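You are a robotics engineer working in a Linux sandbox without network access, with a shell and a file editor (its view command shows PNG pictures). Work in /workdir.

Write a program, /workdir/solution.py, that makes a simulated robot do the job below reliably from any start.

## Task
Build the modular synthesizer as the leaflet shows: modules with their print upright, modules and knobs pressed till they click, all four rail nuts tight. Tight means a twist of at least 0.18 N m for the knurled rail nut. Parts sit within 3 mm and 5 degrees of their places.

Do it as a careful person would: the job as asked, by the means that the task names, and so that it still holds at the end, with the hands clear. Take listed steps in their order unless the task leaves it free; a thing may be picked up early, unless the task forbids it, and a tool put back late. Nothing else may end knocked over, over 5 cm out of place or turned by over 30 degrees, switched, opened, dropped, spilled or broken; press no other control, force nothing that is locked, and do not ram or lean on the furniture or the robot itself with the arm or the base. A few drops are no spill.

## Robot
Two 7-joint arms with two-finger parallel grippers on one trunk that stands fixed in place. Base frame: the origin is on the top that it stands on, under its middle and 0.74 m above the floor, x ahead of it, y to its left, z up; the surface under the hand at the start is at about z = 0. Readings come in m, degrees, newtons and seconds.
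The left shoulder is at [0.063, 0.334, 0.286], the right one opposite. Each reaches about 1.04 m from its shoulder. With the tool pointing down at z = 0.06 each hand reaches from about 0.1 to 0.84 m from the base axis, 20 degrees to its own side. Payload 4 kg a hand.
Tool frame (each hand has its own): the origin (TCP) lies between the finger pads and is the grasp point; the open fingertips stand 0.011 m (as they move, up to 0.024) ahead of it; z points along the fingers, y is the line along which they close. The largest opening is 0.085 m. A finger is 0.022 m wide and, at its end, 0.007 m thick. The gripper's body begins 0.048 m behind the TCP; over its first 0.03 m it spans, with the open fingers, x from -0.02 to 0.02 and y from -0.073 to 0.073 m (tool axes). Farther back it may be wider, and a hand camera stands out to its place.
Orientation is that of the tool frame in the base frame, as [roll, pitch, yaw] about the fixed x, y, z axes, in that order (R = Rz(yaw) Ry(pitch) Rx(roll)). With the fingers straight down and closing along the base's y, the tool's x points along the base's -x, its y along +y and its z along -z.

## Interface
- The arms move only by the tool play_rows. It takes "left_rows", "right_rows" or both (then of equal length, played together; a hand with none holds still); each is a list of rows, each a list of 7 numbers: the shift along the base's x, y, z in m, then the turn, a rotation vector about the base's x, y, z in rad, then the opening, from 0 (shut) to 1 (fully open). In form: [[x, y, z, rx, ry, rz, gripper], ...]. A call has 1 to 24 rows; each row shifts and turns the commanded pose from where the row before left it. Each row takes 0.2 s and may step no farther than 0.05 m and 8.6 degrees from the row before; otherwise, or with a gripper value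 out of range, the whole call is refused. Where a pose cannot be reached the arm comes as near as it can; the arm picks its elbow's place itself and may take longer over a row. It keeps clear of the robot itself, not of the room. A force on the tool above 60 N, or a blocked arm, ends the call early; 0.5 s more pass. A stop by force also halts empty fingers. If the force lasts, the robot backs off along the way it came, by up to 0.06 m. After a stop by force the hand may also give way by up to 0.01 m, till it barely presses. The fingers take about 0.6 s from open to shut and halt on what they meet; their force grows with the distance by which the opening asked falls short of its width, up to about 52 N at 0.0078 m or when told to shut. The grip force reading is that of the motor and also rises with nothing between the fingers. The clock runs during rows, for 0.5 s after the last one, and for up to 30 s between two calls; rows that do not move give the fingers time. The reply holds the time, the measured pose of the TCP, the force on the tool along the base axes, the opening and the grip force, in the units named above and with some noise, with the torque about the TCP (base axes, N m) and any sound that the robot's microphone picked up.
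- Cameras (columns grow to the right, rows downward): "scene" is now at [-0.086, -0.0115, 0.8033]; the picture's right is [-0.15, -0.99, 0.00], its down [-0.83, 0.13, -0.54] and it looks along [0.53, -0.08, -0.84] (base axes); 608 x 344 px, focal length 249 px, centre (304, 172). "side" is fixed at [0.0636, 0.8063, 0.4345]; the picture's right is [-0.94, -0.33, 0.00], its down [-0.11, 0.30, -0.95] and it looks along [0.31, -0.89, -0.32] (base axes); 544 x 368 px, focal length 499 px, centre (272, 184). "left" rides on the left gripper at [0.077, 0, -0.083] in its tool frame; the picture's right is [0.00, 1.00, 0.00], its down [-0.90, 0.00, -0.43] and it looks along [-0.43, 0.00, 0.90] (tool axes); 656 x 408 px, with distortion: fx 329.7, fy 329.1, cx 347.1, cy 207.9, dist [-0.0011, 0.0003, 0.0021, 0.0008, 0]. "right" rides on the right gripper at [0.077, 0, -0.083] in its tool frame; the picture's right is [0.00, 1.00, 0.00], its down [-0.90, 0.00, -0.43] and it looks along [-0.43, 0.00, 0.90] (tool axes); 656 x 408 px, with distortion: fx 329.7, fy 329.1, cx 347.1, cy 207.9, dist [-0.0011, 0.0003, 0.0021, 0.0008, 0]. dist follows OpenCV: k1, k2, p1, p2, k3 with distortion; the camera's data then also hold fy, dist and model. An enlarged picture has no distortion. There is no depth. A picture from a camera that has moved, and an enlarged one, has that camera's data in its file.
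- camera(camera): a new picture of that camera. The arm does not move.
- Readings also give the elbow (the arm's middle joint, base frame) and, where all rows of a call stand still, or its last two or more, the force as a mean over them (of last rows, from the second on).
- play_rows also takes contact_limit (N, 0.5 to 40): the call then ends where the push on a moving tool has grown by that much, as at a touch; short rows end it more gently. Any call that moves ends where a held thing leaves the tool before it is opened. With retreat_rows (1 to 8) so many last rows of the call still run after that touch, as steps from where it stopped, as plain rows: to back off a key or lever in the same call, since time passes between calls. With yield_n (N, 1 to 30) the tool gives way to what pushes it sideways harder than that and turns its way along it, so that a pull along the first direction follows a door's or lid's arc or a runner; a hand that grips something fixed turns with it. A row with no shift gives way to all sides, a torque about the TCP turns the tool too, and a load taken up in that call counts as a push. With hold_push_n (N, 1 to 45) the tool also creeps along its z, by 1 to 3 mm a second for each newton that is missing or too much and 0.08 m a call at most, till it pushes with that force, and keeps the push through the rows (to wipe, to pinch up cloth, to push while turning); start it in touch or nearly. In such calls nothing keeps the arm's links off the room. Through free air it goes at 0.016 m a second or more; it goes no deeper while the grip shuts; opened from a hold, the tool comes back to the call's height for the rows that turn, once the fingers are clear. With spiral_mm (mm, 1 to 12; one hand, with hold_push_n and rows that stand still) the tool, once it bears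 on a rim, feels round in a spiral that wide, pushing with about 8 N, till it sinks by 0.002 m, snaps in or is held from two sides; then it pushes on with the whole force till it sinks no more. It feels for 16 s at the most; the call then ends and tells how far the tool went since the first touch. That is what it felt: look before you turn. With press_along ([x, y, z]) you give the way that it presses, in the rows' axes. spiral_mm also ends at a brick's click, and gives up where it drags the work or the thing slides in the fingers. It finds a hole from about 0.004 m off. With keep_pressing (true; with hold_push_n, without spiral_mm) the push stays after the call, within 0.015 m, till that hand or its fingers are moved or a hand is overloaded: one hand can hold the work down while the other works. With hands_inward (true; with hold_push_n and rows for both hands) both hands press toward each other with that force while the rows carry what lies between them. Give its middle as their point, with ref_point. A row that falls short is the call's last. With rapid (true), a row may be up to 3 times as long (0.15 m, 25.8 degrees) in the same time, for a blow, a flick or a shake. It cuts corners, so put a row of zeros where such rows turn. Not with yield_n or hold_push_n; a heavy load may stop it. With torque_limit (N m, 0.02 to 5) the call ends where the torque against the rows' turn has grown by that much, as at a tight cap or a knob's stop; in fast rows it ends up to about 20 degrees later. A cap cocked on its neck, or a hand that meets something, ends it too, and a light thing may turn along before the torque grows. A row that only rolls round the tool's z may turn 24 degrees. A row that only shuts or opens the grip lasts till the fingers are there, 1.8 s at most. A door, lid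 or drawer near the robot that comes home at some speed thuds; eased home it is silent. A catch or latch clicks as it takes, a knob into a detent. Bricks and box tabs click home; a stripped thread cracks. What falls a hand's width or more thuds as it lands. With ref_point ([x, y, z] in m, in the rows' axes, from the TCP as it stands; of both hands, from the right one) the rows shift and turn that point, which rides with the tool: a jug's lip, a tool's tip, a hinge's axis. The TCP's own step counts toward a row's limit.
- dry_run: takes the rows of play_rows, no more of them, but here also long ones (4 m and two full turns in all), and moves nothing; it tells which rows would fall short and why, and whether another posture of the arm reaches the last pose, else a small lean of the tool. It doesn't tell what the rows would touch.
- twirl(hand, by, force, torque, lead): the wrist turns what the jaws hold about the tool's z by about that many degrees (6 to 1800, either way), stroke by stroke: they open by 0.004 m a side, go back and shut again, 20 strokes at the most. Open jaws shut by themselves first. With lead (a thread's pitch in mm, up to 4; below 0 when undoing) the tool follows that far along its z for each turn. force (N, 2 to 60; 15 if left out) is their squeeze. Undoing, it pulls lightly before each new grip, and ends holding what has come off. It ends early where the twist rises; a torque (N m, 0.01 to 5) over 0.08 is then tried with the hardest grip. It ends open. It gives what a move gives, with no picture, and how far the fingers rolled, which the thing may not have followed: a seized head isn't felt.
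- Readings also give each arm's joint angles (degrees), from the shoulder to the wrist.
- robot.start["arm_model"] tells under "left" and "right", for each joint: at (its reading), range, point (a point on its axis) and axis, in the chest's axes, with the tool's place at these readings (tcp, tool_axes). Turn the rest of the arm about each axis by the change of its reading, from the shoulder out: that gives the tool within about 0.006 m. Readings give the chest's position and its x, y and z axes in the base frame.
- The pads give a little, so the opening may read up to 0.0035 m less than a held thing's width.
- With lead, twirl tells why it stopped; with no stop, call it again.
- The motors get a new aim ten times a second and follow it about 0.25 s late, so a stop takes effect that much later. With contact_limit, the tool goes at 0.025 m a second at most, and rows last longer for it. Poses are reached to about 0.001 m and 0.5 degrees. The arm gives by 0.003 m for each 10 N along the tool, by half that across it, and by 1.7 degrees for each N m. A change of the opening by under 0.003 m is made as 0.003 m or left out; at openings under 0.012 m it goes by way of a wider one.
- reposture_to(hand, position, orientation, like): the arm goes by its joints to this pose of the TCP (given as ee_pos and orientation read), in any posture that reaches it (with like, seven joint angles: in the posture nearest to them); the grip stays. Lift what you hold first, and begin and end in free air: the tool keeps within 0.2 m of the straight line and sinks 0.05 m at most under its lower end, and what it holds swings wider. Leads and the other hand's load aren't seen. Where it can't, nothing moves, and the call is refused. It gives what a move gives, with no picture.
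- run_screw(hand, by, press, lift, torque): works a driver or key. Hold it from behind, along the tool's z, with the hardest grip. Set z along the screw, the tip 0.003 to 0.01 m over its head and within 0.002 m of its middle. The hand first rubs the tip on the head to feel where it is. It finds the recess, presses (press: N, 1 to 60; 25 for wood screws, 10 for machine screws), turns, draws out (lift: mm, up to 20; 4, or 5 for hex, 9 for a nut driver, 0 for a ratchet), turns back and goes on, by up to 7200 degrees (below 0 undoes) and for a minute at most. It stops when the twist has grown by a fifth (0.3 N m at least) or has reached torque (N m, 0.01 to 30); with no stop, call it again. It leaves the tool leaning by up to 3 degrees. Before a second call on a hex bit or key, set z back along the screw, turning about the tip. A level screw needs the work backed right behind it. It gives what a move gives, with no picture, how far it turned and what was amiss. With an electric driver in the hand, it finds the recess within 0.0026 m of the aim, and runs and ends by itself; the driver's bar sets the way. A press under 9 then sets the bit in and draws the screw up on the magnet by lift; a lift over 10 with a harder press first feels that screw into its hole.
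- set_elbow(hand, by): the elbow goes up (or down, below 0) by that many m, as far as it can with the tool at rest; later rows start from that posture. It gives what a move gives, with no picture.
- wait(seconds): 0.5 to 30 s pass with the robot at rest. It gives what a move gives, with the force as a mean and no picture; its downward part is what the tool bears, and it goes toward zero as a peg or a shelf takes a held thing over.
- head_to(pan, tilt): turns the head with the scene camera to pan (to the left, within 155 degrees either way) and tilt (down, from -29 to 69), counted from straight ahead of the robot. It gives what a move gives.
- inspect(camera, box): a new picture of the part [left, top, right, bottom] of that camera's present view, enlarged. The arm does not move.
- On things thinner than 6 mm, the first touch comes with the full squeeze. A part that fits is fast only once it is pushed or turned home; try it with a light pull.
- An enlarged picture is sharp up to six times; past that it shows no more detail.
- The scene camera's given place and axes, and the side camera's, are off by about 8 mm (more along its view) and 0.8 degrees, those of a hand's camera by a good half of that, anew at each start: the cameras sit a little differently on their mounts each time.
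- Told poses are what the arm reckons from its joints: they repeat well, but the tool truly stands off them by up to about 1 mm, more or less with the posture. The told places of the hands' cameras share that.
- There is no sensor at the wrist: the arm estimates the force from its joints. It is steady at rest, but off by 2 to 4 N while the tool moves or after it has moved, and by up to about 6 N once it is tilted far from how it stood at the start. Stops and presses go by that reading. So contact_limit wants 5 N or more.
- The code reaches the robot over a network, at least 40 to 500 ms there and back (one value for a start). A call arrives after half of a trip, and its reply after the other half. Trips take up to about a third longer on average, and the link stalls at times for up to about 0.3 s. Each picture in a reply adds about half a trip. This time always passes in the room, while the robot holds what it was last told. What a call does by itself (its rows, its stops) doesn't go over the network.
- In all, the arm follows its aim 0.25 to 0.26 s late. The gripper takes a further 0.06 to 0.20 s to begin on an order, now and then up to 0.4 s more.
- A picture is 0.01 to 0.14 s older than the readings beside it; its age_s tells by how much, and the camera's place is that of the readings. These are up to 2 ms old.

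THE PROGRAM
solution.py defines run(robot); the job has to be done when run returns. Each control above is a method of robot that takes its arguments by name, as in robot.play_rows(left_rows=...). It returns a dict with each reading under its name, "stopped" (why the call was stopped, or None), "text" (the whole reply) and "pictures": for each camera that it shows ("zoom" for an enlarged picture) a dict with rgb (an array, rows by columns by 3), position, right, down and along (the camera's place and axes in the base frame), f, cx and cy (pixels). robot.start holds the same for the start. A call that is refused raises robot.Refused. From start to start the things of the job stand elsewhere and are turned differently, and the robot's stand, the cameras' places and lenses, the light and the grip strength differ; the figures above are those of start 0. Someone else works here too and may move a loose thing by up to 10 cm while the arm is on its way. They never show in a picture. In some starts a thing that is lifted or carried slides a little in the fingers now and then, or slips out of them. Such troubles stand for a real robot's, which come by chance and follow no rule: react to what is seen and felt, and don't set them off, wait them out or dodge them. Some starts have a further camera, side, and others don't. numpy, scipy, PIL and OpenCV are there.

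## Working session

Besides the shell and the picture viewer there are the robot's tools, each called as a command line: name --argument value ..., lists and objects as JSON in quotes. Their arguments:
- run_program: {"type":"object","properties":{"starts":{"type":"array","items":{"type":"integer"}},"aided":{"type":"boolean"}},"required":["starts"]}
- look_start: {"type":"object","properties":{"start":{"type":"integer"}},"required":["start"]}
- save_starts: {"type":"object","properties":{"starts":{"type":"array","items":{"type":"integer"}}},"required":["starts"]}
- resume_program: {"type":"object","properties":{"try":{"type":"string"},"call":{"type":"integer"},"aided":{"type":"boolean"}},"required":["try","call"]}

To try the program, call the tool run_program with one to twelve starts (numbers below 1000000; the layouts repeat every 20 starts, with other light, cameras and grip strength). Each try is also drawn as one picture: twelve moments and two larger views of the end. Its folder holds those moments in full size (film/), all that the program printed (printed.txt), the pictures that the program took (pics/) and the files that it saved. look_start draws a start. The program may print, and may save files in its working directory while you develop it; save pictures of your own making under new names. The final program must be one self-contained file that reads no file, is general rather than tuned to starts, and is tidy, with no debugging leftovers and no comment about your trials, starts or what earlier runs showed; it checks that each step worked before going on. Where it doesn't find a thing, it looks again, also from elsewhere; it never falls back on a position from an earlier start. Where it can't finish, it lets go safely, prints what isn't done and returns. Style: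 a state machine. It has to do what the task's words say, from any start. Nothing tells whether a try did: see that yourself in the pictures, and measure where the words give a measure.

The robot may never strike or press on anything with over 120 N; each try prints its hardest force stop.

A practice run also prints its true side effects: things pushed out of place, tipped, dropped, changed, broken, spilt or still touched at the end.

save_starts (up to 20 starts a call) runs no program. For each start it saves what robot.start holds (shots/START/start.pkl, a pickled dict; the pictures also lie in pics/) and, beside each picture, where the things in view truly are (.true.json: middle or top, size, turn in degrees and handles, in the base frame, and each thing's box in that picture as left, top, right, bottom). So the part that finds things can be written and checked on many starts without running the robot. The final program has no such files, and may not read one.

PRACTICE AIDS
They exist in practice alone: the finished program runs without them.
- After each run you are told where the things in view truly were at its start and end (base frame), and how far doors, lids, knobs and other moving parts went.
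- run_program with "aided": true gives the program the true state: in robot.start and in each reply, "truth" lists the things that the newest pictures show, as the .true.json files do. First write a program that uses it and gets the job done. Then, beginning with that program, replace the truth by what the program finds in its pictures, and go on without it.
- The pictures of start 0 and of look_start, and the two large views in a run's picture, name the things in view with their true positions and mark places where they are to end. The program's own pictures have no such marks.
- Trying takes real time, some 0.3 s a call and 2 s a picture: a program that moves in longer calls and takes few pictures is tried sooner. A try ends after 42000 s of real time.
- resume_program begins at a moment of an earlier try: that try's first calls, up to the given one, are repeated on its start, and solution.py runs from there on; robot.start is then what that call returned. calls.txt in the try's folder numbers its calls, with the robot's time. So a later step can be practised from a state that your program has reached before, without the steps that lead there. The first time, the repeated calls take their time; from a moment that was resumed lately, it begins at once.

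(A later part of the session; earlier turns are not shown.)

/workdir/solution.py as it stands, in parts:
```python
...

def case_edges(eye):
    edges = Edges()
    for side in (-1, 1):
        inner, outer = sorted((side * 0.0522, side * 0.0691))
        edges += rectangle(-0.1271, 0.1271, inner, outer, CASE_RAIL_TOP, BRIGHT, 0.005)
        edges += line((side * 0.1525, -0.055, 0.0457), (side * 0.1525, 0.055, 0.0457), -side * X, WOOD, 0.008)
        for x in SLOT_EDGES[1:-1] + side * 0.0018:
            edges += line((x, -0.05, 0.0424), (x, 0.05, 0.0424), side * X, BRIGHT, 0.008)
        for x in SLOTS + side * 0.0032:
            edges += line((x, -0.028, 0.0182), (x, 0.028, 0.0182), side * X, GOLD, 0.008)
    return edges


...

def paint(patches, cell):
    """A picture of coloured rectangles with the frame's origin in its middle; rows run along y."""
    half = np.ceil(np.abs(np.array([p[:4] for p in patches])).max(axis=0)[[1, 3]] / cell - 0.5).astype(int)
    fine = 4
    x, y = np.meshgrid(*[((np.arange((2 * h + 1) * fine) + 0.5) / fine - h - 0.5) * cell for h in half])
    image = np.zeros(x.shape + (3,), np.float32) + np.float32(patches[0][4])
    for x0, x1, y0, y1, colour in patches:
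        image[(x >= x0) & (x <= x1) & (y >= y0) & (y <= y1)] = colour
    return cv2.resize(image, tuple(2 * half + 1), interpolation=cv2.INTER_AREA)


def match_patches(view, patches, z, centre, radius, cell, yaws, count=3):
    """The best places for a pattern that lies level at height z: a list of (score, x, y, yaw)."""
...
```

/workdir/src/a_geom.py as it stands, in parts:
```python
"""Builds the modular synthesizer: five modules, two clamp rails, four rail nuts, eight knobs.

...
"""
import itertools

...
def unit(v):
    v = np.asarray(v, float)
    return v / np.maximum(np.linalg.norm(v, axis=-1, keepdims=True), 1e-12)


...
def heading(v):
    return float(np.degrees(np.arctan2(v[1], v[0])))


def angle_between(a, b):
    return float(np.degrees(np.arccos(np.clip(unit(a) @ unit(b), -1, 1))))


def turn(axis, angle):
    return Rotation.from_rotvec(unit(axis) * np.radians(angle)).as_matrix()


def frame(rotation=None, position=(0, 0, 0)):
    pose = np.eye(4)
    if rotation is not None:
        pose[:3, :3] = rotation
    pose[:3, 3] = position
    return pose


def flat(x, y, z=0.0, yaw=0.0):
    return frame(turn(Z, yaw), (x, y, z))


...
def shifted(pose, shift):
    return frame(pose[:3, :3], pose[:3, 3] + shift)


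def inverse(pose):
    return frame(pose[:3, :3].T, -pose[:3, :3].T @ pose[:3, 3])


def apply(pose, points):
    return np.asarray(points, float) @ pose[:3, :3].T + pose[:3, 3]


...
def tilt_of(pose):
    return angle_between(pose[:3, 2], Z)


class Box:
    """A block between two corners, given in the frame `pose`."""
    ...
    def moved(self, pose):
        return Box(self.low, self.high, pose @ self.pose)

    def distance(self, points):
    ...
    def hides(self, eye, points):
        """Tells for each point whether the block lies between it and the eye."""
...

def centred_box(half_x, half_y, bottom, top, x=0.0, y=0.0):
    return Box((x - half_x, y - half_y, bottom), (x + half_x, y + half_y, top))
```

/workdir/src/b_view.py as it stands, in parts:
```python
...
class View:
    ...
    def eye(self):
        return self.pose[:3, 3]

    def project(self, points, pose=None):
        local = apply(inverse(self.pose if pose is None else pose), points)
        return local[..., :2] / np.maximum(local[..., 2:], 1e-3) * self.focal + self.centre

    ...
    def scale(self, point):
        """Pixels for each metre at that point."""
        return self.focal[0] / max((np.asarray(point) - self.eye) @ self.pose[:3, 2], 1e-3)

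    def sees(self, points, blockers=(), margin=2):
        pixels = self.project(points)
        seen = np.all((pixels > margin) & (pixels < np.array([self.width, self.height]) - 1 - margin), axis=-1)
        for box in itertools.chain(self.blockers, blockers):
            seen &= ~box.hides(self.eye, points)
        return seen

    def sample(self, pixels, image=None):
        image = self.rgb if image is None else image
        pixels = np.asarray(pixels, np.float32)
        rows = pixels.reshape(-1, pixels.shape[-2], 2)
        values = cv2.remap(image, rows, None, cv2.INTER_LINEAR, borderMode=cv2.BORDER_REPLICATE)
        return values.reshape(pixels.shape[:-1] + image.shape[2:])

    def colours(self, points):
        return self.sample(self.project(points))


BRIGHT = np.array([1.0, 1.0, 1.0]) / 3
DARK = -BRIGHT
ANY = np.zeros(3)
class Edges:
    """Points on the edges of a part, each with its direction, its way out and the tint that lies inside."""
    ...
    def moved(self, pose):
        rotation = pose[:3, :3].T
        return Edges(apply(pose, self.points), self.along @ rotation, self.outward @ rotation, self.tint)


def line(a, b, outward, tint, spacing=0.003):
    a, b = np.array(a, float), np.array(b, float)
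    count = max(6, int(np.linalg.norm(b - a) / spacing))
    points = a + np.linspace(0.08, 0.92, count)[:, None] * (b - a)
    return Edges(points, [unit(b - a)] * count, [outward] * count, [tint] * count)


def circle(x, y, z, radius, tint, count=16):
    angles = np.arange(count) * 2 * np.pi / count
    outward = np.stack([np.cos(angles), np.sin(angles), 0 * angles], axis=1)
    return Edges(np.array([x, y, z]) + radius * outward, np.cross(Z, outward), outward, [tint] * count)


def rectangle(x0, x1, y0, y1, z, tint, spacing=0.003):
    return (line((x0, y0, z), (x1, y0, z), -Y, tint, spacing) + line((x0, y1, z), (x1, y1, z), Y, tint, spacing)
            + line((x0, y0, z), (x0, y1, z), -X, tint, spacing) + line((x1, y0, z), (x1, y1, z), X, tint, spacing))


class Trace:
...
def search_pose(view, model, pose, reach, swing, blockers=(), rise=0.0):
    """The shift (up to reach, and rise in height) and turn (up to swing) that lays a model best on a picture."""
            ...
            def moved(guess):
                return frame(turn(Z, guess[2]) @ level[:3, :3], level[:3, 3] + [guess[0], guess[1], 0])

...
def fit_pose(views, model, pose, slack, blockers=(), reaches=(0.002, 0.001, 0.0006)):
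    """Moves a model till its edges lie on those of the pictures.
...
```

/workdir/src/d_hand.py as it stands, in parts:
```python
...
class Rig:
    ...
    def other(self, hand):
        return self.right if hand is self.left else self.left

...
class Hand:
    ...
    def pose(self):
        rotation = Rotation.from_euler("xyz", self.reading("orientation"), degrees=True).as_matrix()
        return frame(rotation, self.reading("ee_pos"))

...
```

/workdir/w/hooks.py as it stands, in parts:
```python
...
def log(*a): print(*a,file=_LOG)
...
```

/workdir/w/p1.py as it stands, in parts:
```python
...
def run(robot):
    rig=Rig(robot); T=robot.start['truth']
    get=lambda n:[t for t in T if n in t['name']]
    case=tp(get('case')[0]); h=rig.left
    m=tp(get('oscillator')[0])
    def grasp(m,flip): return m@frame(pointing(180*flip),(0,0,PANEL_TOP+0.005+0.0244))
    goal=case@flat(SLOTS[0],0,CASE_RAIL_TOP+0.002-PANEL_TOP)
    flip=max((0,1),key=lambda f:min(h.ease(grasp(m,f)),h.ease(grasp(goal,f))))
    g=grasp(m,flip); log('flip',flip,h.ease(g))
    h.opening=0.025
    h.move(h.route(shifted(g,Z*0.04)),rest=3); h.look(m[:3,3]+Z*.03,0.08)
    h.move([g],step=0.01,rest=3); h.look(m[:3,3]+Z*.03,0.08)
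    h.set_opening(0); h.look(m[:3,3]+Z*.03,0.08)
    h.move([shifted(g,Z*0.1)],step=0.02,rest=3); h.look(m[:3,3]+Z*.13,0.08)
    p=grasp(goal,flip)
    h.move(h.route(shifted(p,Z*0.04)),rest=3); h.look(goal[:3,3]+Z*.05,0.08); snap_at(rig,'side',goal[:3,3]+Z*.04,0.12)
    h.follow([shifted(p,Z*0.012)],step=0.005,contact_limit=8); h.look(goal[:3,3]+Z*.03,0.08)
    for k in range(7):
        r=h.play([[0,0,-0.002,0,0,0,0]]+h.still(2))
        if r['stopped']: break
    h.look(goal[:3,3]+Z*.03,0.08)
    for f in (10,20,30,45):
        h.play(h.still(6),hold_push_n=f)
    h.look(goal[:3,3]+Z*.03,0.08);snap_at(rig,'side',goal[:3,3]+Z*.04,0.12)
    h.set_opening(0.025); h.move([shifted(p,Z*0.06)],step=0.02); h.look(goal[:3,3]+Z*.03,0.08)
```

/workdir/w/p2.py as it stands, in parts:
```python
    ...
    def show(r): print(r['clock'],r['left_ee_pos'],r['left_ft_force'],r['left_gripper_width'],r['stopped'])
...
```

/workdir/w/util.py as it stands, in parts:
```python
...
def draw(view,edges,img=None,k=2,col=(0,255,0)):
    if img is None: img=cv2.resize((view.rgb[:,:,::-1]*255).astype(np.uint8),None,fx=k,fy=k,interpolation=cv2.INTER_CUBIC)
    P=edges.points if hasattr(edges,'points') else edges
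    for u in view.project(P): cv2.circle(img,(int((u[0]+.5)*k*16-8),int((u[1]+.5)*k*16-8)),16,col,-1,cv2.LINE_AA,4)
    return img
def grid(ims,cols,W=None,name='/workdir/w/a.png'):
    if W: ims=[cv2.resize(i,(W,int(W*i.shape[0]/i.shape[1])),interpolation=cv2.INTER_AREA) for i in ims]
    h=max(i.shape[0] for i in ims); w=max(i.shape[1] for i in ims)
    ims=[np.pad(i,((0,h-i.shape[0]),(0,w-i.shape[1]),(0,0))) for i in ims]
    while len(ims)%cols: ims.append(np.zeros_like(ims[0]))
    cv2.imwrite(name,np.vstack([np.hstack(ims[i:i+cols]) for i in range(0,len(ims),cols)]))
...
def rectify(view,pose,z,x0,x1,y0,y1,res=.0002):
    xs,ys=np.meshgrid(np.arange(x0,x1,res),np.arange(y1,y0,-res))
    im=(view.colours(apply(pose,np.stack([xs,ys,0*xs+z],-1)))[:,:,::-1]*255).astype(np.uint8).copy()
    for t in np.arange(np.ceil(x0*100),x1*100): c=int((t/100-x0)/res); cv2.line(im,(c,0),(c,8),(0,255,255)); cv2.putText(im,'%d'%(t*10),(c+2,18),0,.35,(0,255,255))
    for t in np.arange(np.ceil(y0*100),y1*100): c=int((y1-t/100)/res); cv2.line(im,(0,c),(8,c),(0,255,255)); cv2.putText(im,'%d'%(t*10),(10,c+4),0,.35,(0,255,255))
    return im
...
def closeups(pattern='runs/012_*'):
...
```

View /workdir/w/a.png

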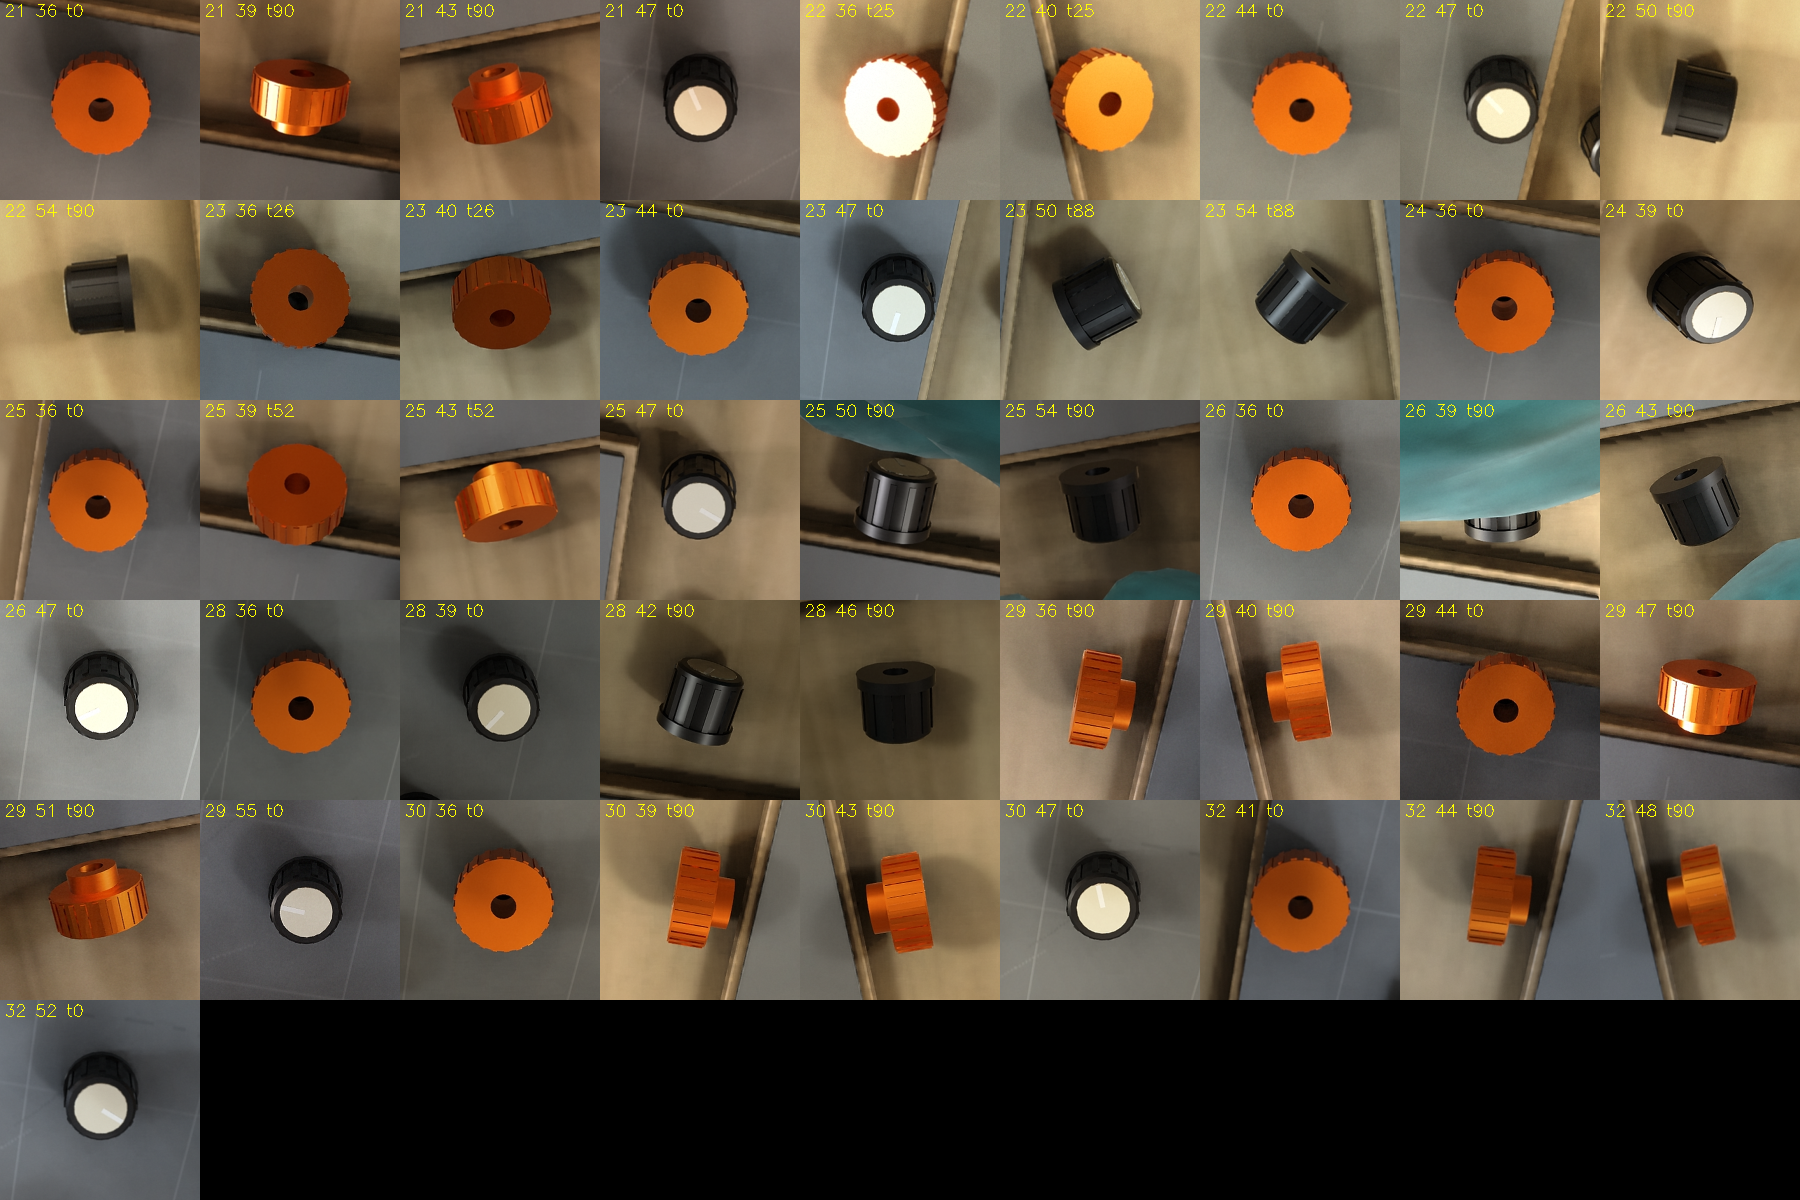

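```bash
cd /workdir
cat > w/s3.py <<'EOF'
exec(open('/workdir/w/util.py').read())
C=closeups(); ims=[]
for want in [(29,40),(32,44),(21,43),(22,50),(25,50),(23,54),(24,39),(30,47)]:
    s,v,t=[c for c in C if (c[0],c[1].n)==want][0]
    c=np.array(t['centre']); R=v.pose[:3,:3]; d=unit(c-v.eye); x=unit(np.cross(R[:,1],d)); y=np.cross(d,x)
    ims.append(rectify(v,frame(np.array([x,-y,-d]).T,c),0,-.018,.018,-.018,.018,.000075))
grid(ims,4)
EOF
python3 w/s3.py
```

```text
(no output)
```

View /workdir/w/a.png

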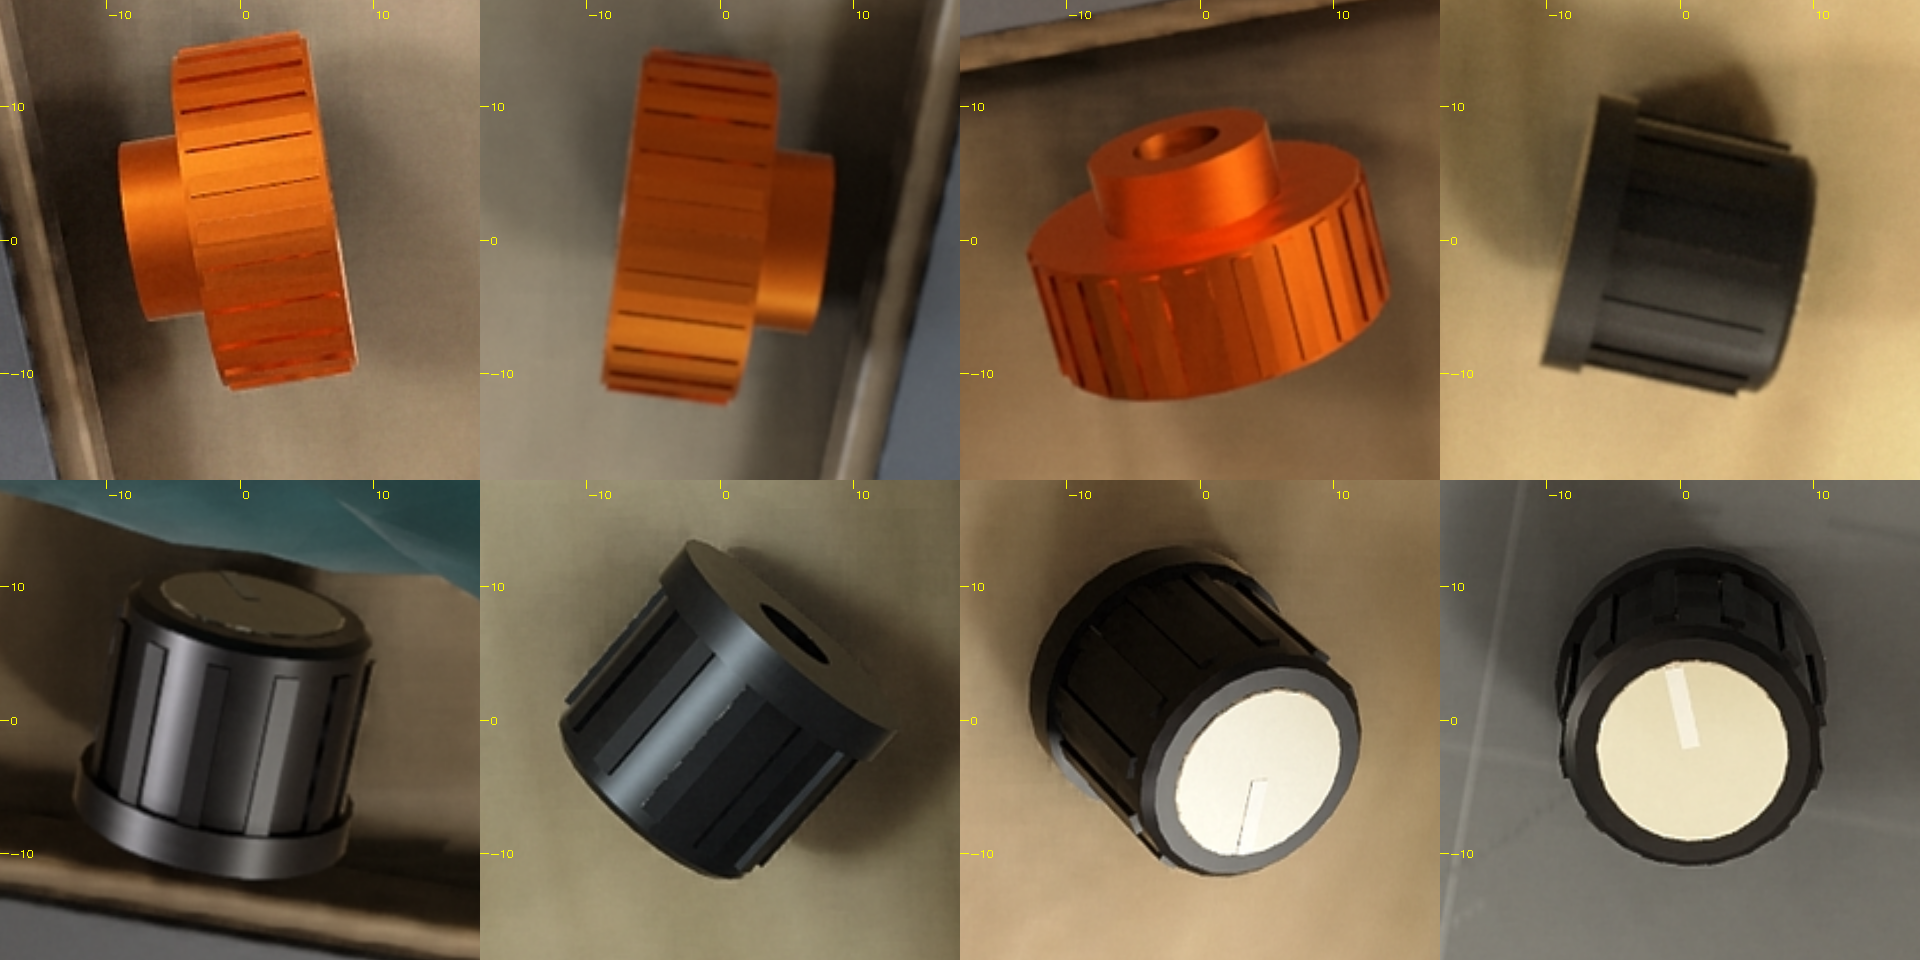

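```bash
cd /workdir; cp src/c_parts.py w/c_parts_old.py; cat > src/c_parts.py <<'EOF'


# ---------------------------------------------------------------- the parts
# Each part's frame lies in the middle of its underside. For the case, the modules and the rails x runs
# along the row of modules; y points to the top of the print, and on a knob it is the pointer's way.

MAT_TOP = 0.011
GRID = 0.00508
CASE_RAIL_TOP, DECK, STUD_TOP = 0.0445, 0.0465, 0.070
STUD_X, STUD_Y = 0.141, 0.0606
PANEL_TOP, PANEL_HALF, HANDLE_TOP, SHAFT_LENGTH = 0.028, 0.0642, 0.048, 0.013
GOLD, WOOD = np.array([0.7, 0.4, -0.6]), np.array([0.8, 0.0, -0.8])
GREY, PINE, METAL = (0.42, 0.42, 0.43), (0.78, 0.66, 0.47), (0.85, 0.85, 0.85)
SLOT_EDGES = (np.cumsum([0, 12, 8, 11, 10, 9]) - 25) * GRID
SLOTS = (SLOT_EDGES[:-1] + SLOT_EDGES[1:]) / 2


class Module:
    """A panel with a handle, jacks and shafts, on a dark body."""

    middle = np.array([0, 0, PANEL_TOP])
    reach = 0.075

    def __init__(self, name, slot, colour, shafts):
        self.name, self.slot, self.colour = f"{name} module", slot, colour
        self.half = (SLOT_EDGES[slot + 1] - SLOT_EDGES[slot]) / 2 - 0.0002
        self.shafts = (0.036, -0.036)[:shafts]
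        rows = (0.0115,) if shafts == 2 else (0.0115, -0.028, -0.043)
        self.jacks = [(x, y) for x in (-0.01, 0.01) for y in rows]
        self.blocks = [centred_box(self.half - 0.003, 0.05, 0, PANEL_TOP - 0.002),
                       centred_box(self.half, PANEL_HALF, PANEL_TOP - 0.002, PANEL_TOP),
                       centred_box(0.011, 0.00375, PANEL_TOP, HANDLE_TOP)]
        self.blocks += [Drum(0.003, PANEL_TOP, PANEL_TOP + SHAFT_LENGTH, flat(0, y)) for y in self.shafts]

    def edges(self, eye):
        edges = rectangle(-self.half, self.half, -PANEL_HALF, PANEL_HALF, PANEL_TOP, ANY, 0.004)
        for x, y in self.jacks:
            edges += circle(x, y, PANEL_TOP + 0.0015, 0.0017, DARK, 12) + circle(x, y, PANEL_TOP + 0.001, 0.004, ANY, 10)
        return edges[~self.blocks[2].hides(eye, edges.points)]

    def patches(self, ground):
        marks = [(-0.003, 0.003, y - 0.004, y + 0.004, (0.6, 0.6, 0.6)) for y in (-0.036, 0.036)]
        return [(-self.half - 0.012, self.half + 0.012, -0.076, 0.076, ground),
                (-self.half, self.half, -PANEL_HALF, PANEL_HALF, self.colour),
                (-0.011, 0.011, -0.005, 0.005, (0.6, 0.6, 0.6))] + marks

    def sightings(self, view, centre, radius):
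        found = []
        for ground in (GREY, PINE):
            for score, x, y, yaw in match_patches(view, self.patches(np.array(ground) * 0.8), MAT_TOP + PANEL_TOP,
                                                  centre, radius, 0.004, range(0, 180, 6)):
                pose = flat(x, y, MAT_TOP, yaw)
                panel = apply(pose, [(u, v, PANEL_TOP) for u in (-0.013, 0.013) for v in (-0.055, -0.02, 0.02, 0.055)])
                if view.sees(panel).mean() > 0.7:
                    colour = np.median(view.colours(panel[view.sees(panel)]), axis=0)
                    if self is min(MODULES, key=lambda module: angle_between(module.colour, colour)):
                        found.append((score, pose))
        return [sighting for sighting in found if sighting[0] > 0.55]

    def measure(self, views, guess, blockers=()):
        fits = []
        for half_turn in (0, 180):
            pose = search_pose(views[0], self.edges, guess @ flat(0, 0, 0, half_turn), 0.012, 8, blockers, 0.012)
            fits.append(fit_pose(views, self.edges, pose, (0.01, 0.01, 0.01, 15, 15, 6), blockers,
                                 (0.006, 0.004, 0.002, 0.001, 0.0006)))
        return max(fits, key=lambda fit: fit.share)


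MODULES = [Module("oscillator", 0, (0.78, 0.2, 0.16), 2), Module("wobbler", 1, (0.88, 0.72, 0.16), 1),
           Module("filter", 2, (0.2, 0.36, 0.72), 2), Module("envelope", 3, (0.17, 0.55, 0.27), 2),
           Module("output", 4, (0.88, 0.86, 0.8), 1)]


class Rail:
    """A bright bar with a hole near each end."""

    name = "clamp rail"
    half_length, half_width, height = 0.151, 0.0076, 0.011
    middle = np.array([0, 0, height])
    reach = 0.155
    blocks = [centred_box(half_length, half_width, 0, height)]

    def edges(self, eye):
        edges = Edges()
        for side in (-1, 1):
            x, y = side * self.half_length, side * self.half_width
            flank_shows, end_shows = side * eye[1] > self.half_width, side * eye[0] > self.half_length
            edges += line((-x, y, self.height), (x, y, self.height), side * Y, ANY if flank_shows else BRIGHT, 0.005)
            edges += line((x, -y, self.height), (x, y, self.height), side * X, ANY if end_shows else BRIGHT, 0.002)
            edges += circle(side * STUD_X, 0, self.height, 0.00395, ANY, 24)
        return edges

    def sightings(self, view, centre, radius):
        patches = [(-0.163, 0.163, -0.019, 0.019, GREY),
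                   (-self.half_length, self.half_length, -self.half_width, self.half_width, METAL)]
        found = match_patches(view, patches, MAT_TOP + self.height, centre, radius, 0.004, range(0, 180, 2), 5)
        return [(score, flat(x, y, MAT_TOP, yaw)) for score, x, y, yaw in found if score > 0.55]

    def measure(self, views, guess, blockers=()):
        pose = search_pose(views[0], self.edges, guess, 0.012, 3, blockers, 0.012)
        return fit_pose(views, self.edges, pose, (0.01, 0.01, 0.01, 2, 5, 3), blockers, (0.004, 0.002, 0.001, 0.0006))


def directions(count):
    """Unit vectors spread evenly over the sphere, straight up among them."""
    z = np.linspace(1, -1, count)
    around = np.arange(count) * np.pi * (3 - np.sqrt(5))
    return np.stack([np.sqrt(1 - z * z) * np.cos(around), np.sqrt(1 - z * z) * np.sin(around), z], axis=1)


def about_axis(axis):
    """A rotation whose z is that axis; its x is level."""
    x = unit(np.cross(axis, Z)) if np.hypot(*axis[:2]) > 1e-6 else X
    return np.array([x, np.cross(axis, x), axis]).T


class RoundPart:
    """A small turned part, made of drums (radius, bottom, top), with circles on its end faces."""

    reach = 0.018

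    def __init__(self, drums, faces, tint):
        self.drums, self.faces, self.tint = drums, faces, tint
        self.blocks = [Drum(*drum) for drum in drums]
        self.height = drums[-1][2]
        self.middle = np.array([0, 0, self.height / 2])

    def edges(self, eye):
        edges = Edges()
        for radius, bottom, top in self.drums:
            if np.hypot(*eye[:2]) > radius:
                for side in (-1, 1):
                    outward = turn(Z, heading(eye) + side * np.degrees(np.arccos(radius / np.hypot(*eye[:2]))))[:, 0]
                    edges += line(radius * outward + bottom * Z, radius * outward + top * Z, outward, self.tint, 0.0015)
            for z, facing in ((bottom, -1), (top, 1)):
                rim = circle(0, 0, z, radius, self.tint, 32)
                near = np.sum((eye - rim.points) * rim.outward, axis=1) > 0
                rim.outward = rim.outward + facing * Z
                edges += rim[~near if (eye[2] - z) * facing > 0 else near]
        sight = edges.points[:, None] + unit(eye - edges.points)[:, None] * np.linspace(-0.024, 0.024, 25)[:, None]
        edges = edges[np.all([block.distance(sight).min(axis=1) > -0.0003 for block in self.blocks], axis=0)]
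        for radius, z, facing, tint, count in self.faces:
            if unit(eye - z * Z)[2] * facing > 0.15:
                edges += circle(0, 0, z, radius, tint, count)
        return edges

    def outline(self, view, pose, origin, zoom, size):
        """A small picture of the part's shape, with its middle at the origin."""
        image = np.zeros((size, size), np.float32)
        for radius, bottom, top, value in self.shades(view, pose):
            points = np.vstack([circle(0, 0, z, radius, ANY, 20).points for z in (bottom, top)])
            pixels = (view.project(apply(pose, points)) - origin) * zoom + (size - 1) / 2
            cv2.fillConvexPoly(image, cv2.convexHull(np.int32(pixels * 16)), value, cv2.LINE_8, 4)
        return cv2.GaussianBlur(image, (0, 0), 0.7)

    def shades(self, view, pose):
        return [(*drum, 1.0) for drum in self.drums]

    def guesses(self, views, middle, reach, axes, count=6):
        """The poses near a place whose shape is most like what the pictures show."""
        cell, half = 0.001, 20
        margin = int(1.5 * max(reach) / cell)
        ticks = [np.arange(-int(r / 0.0015), int(r / 0.0015) + 1) * 0.0015 for r in reach]
        places = middle + np.stack(np.meshgrid(*ticks), axis=-1).reshape(-1, 3)
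        crops = []
        for view in views:
            origin, zoom = view.project(middle), 1 / (cell * view.scale(middle))
            steps = np.arange(-half - margin, half + margin + 1) / zoom
            likeness = cv2.GaussianBlur(self.likeness(view.rgb), (0, 0), 0.5 / zoom)
            crop = view.sample(origin + np.stack(np.meshgrid(steps, steps), axis=-1), likeness)
            index = np.clip(np.rint((view.project(places) - origin) * zoom).astype(int) + margin, 0, 2 * margin)
            crops.append((view, origin, zoom, crop, index))
        ranked = []
        for axis in axes:
            pose = frame(about_axis(axis), middle - axis * self.height / 2)
            scores = np.mean([cv2.matchTemplate(crop, self.outline(view, pose, origin, zoom, 2 * half + 1),
                                                cv2.TM_CCOEFF_NORMED)[index[:, 1], index[:, 0]]
                              for view, origin, zoom, crop, index in crops], axis=0)
            ranked.append((scores.max(), shifted(pose, places[np.argmax(scores)] - middle)))
        best = []
        for score, pose in sorted(ranked, key=lambda entry: -entry[0]):
            if len(best) < count and all(angle_between(pose[:3, 2], other[:3, 2]) > 25 for _, other in best):
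                best.append((score, pose))
        return best

    def measure(self, views, guess, blockers=(), reach=(0.018, 0.018, 0.012), axes=directions(200)):
        fits = []
        for score, pose in self.guesses(views, apply(guess, self.middle), reach, axes):
            fit = fit_pose(views, self.edges, pose, (0.003, 0.003, 0.003, 12, 12, 0), blockers)
            fits.append((fit.share + 2 * score, fit))
        return max(fits, key=lambda entry: entry[0])[1]


def spots(view, feature, z, centre, radius, inner, outer, least):
    """Places at height z where a feature is greater in a small disc than in nearly all of a ring round it."""
    cell = 0.001
    steps = np.arange(-int(radius / cell), int(radius / cell) + 1) * cell
    x, y = np.meshgrid(steps + centre[0], steps + centre[1])
    grid = np.stack([x, y, 0 * x + z], axis=-1)
    blur = max(0.5 * cell * view.scale((*centre, z)), 0.3)
    image = view.sample(view.project(grid), cv2.GaussianBlur(feature, (0, 0), blur))
    u, v = np.meshgrid(*[np.arange(-int(outer[1] / cell), int(outer[1] / cell) + 1) * cell] * 2)
    distance, sector = np.hypot(u, v), np.floor(np.arctan2(v, u) / (np.pi / 4)) % 8
    masks = [distance <= inner] + [(distance >= outer[0]) & (distance <= outer[1]) & (sector == k) for k in range(8)]
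    disc, *ring = [cv2.filter2D(image, -1, np.float32(mask / mask.sum())) for mask in masks]
    scores = ndimage.uniform_filter(disc - np.sort(ring, axis=0)[-2], 3)
    peaks = (scores == ndimage.maximum_filter(scores, 21)) & (scores > least)
    return [(float(score), place) for score, place in zip(scores[peaks], grid[peaks])
            if view.sees(place + circle(0, 0, 0, outer[0], ANY, 8).points).all()]


def log_brightness(rgb):
    return np.log(rgb.mean(axis=2) + 0.04)


class Nut(RoundPart):
    """An orange knurled wheel on a collar."""

    name = "rail nut"

    def __init__(self):
        super().__init__([(0.0067, 0, 0.005), (0.013, 0.005, 0.015)],
                         [(0.0032, 0.015, 1, DARK, 20), (0.0032, 0, -1, DARK, 12)], np.array([0.3, -0.3, -0.9]))

    def edges(self, eye):
        edges = super().edges(eye)
        edges.tint[edges.points[:, 2] > self.height - 1e-6] = ANY
        return edges

    @staticmethod
    def likeness(rgb):
        red, green, blue = np.moveaxis(rgb, 2, 0)
        return np.clip(((red - 2 * blue) / (red + 0.03) - 0.15) / 0.4, 0, 1) * np.clip((0.9 * red - green) / 0.03, 0, 1)

    def sightings(self, view, centre, radius, z=0.02):
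        found = spots(view, self.likeness(view.rgb), z, centre, radius, 0.008, (0.02, 0.024), 0.45)
        return [(score, flat(*(place - self.middle))) for score, place in found]


class Knob(RoundPart):
    """A black ribbed knob with a cream cap, on which a pale line is the pointer."""

    name = "knob"
    cap = 0.0068

    def __init__(self):
        super().__init__([(0.0101, 0, 0.003), (0.0093, 0.003, 0.016)],
                         [(self.cap, 0.017, 1, BRIGHT, 36), (0.0031, 0, -1, DARK, 16)], DARK)
        self.height, self.middle = 0.017, np.array([0, 0, 0.0085])

    @staticmethod
    def likeness(rgb):
        return -log_brightness(rgb)

    def shades(self, view, pose):
        shades = super().shades(view, pose)
        if (view.eye - apply(pose, self.height * Z)) @ pose[:3, 2] > 0:
            shades.append((self.cap, self.height, self.height, 0.4 - 0.9 * max(pose[2, 2], 0)))
        return shades

    def sightings(self, view, centre, radius, z=0.02):
        light = log_brightness(view.rgb)
        upright = spots(view, light, z + 0.005, centre, radius, 0.0045, (0.0076, 0.0096), 0.5)
        lying = spots(view, -light, z - 0.008, centre, radius, 0.007, (0.016, 0.02), 0.6)
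        return ([(0.6 * score, flat(*(place - self.height * Z))) for score, place in upright]
                + [(0.4 * score, flat(*(place - self.middle))) for score, place in lying])


RAIL, NUT, KNOB = Rail(), Nut(), Knob()
EOF
python3 - <<'EOF'
old=open('/workdir/w/c_parts_old.py').read()
s=open('/workdir/src/c_parts.py').read()
s+='\n\n'+old[old.index('def case_edges'):old.index('def paint')].rstrip()+'\n'
open('/workdir/src/c_parts.py','w').write(s)
b=open('/workdir/src/b_view.py').read()
b+='\n\n'+old[old.index('def paint'):]
open('/workdir/src/b_view.py','w').write(b)
a=open('/workdir/src/a_geom.py').read()
a=a.replace('''        return Box(self.low, self.high, pose @ self.pose)
''','''        other = copy.copy(self)
        other.pose = pose @ self.pose
        return other
''').replace('import itertools','import copy\nimport itertools')
a=a.replace('''def centred_box(''','''class Drum(Box):
    """A round block about the z axis of the frame `pose`."""

    def __init__(self, radius, bottom, top, pose=None):
        super().__init__((-radius, -radius, bottom), (radius, radius, top), pose)

    def distance(self, points):
        local = apply(inverse(self.pose), points)
        out = np.stack([np.hypot(local[..., 0], local[..., 1]) - self.high[0],
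                        np.maximum(self.low[2] - local[..., 2], local[..., 2] - self.high[2])], axis=-1)
        return np.linalg.norm(np.maximum(out, 0), axis=-1) + np.minimum(out.max(axis=-1), 0)

    def surface(self, spacing):
        angles = np.linspace(0, 2 * np.pi, 16, endpoint=False)
        heights = np.linspace(self.low[2], self.high[2], 3)
        return apply(self.pose, [(self.high[0] * np.cos(a), self.high[0] * np.sin(a), z) for a in angles for z in heights])


def centred_box(''')
open('/workdir/src/a_geom.py','w').write(a)
EOF
cat > w/s4.py <<'EOF'
exec(open('/workdir/w/util.py').read())
import time
C=[c for c in closeups() if c[2]['size'][1]<.05]; G={}
for s,v,t in C: G.setdefault((s,tuple(t['centre'])),[t]).append(v)
ims=[]; rng=np.random.default_rng(0)
for (s,c),(t,*V) in G.items():
    k=NUT if 'nut' in t['name'] else KNOB
    t0=time.time(); f=k.measure(V,flat(*(np.array(c)-k.middle+rng.uniform(-1,1,3)*[.008,.008,.005])))
    print(s,k.name,len(V),'tilt',t['tilt'],round(tilt_of(f.pose),1),'err',np.round((apply(f.pose,k.middle)-c)*1000,1),'share %.2f doubt %.2f t %.1f'%(f.share,f.doubt*1000,time.time()-t0))
    for v in V:
        im=draw(v,k.edges(apply(inverse(f.pose),v.eye)).moved(f.pose),k=1); u=v.project(np.array(c)); r=0.02*v.scale(c)
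        im=cv2.resize(cv2.getRectSubPix(im,(int(2*r),int(2*r)),tuple(map(float,u))),(200,200),interpolation=cv2.INTER_CUBIC)
        cv2.putText(im,'%d %d %.2f'%(s,v.n,f.share),(4,16),0,.55,(0,255,255),1); ims.append(im)
grid(ims,10,180)
EOF
python3 w/s4.py
```

```text
21 rail nut 1 tilt 0 1.3 err [-0.6  0.6 -1.7] share 0.89 doubt 0.17 t 0.4
21 rail nut 2 tilt 90 89.9 err [ 0.1  0.2 -0.6] share 0.70 doubt 0.09 t 0.5
21 knob 1 tilt 0 0.4 err [ 0.1 -1.1  2.8] share 0.83 doubt 0.15 t 0.3
22 rail nut 2 tilt 25 164.1 err [ 0.6 -0.3  4. ] share 0.37 doubt 0.14 t 0.5
22 rail nut 1 tilt 0 169.7 err [-0.5 -0.3  4.1] share 0.89 doubt 0.14 t 0.3
22 knob 1 tilt 0 0.4 err [-0.2 -1.1  3.6] share 0.82 doubt 0.15 t 0.3
22 knob 2 tilt 90 92.5 err [-0.3  1.3  0.2] share 0.66 doubt 0.11 t 0.5
23 rail nut 2 tilt 26 26.3 err [ 0.4  0.5 -0.6] share 0.70 doubt 0.12 t 0.5
23 rail nut 1 tilt 0 169.6 err [0.3 1.2 1.8] share 0.84 doubt 0.09 t 0.3
23 knob 1 tilt 0 0.9 err [ 0.7 -1.   2.6] share 0.87 doubt 0.16 t 0.3
23 knob 2 tilt 88 100.1 err [0.7 0.7 1.5] share 0.37 doubt 0.13 t 0.5
24 rail nut 1 tilt 0 171.5 err [-1.  -0.4  3.5] share 0.91 doubt 0.11 t 0.3
24 knob 1 tilt 0 1.5 err [ 1.5 -1.   2.2] share 0.80 doubt 0.35 t 0.3
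25 rail nut 1 tilt 0 171.7 err [ 0.7 -0.2  2.5] share 0.91 doubt 0.11 t 0.3
25 rail nut 2 tilt 52 52.5 err [1.1 0.1 0. ] share 0.72 doubt 0.12 t 0.5
25 knob 1 tilt 0 1.1 err [ 0.7 -1.9  2.9] share 0.75 doubt 0.23 t 0.3
25 knob 2 tilt 90 118.3 err [0.6 1.9 4.2] share 0.45 doubt 0.12 t 0.5
26 rail nut 1 tilt 0 170.7 err [-0.1 -0.1  1.6] share 0.86 doubt 0.31 t 0.3
26 knob 2 tilt 90 60.2 err [0.1 1.7 9.6] share 0.38 doubt 0.17 t 0.5
26 knob 1 tilt 0 0.8 err [ 0.  -1.7  2.4] share 0.88 doubt 0.17 t 0.3
28 rail nut 1 tilt 0 171.7 err [-0.1 -0.2  3.5] share 0.73 doubt 0.10 t 0.3
28 knob 1 tilt 0 0.9 err [ 0.  -1.3  3.1] share 0.88 doubt 0.18 t 0.3
28 knob 2 tilt 90 96.2 err [-1.1 -1.5 -2.3] share 0.57 doubt 0.13 t 0.5
29 rail nut 2 tilt 90 92.4 err [-0.8  1.1 -2.7] share 0.65 doubt 0.11 t 0.5
29 rail nut 1 tilt 0 171.6 err [-1.7  0.6  2.3] share 0.88 doubt 0.11 t 0.3
29 rail nut 2 tilt 90 90.6 err [-1.5  0.7 -3.4] share 0.64 doubt 0.11 t 0.5
29 knob 1 tilt 0 0.4 err [-1.4 -0.6  2.4] share 0.87 doubt 0.17 t 0.3
30 rail nut 1 tilt 0 172.2 err [-0.8 -1.4  5. ] share 0.88 doubt 0.35 t 0.3
30 rail nut 2 tilt 90 91.9 err [-0.9 -0.7  1.2] share 0.75 doubt 0.12 t 0.4
30 knob 1 tilt 0 0.6 err [-0.4 -1.9  3.2] share 0.89 doubt 0.16 t 0.3
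32 rail nut 1 tilt 0 172.0 err [-0.1 -0.2  2.4] share 0.89 doubt 0.12 t 0.3
32 rail nut 2 tilt 90 92.8 err [-0.5 -0.1 -2. ] share 0.74 doubt 0.11 t 0.5
32 knob 1 tilt 0 0.0 err [ 0.1 -1.8  3.2] share 0.82 doubt 0.13 t 0.3
```

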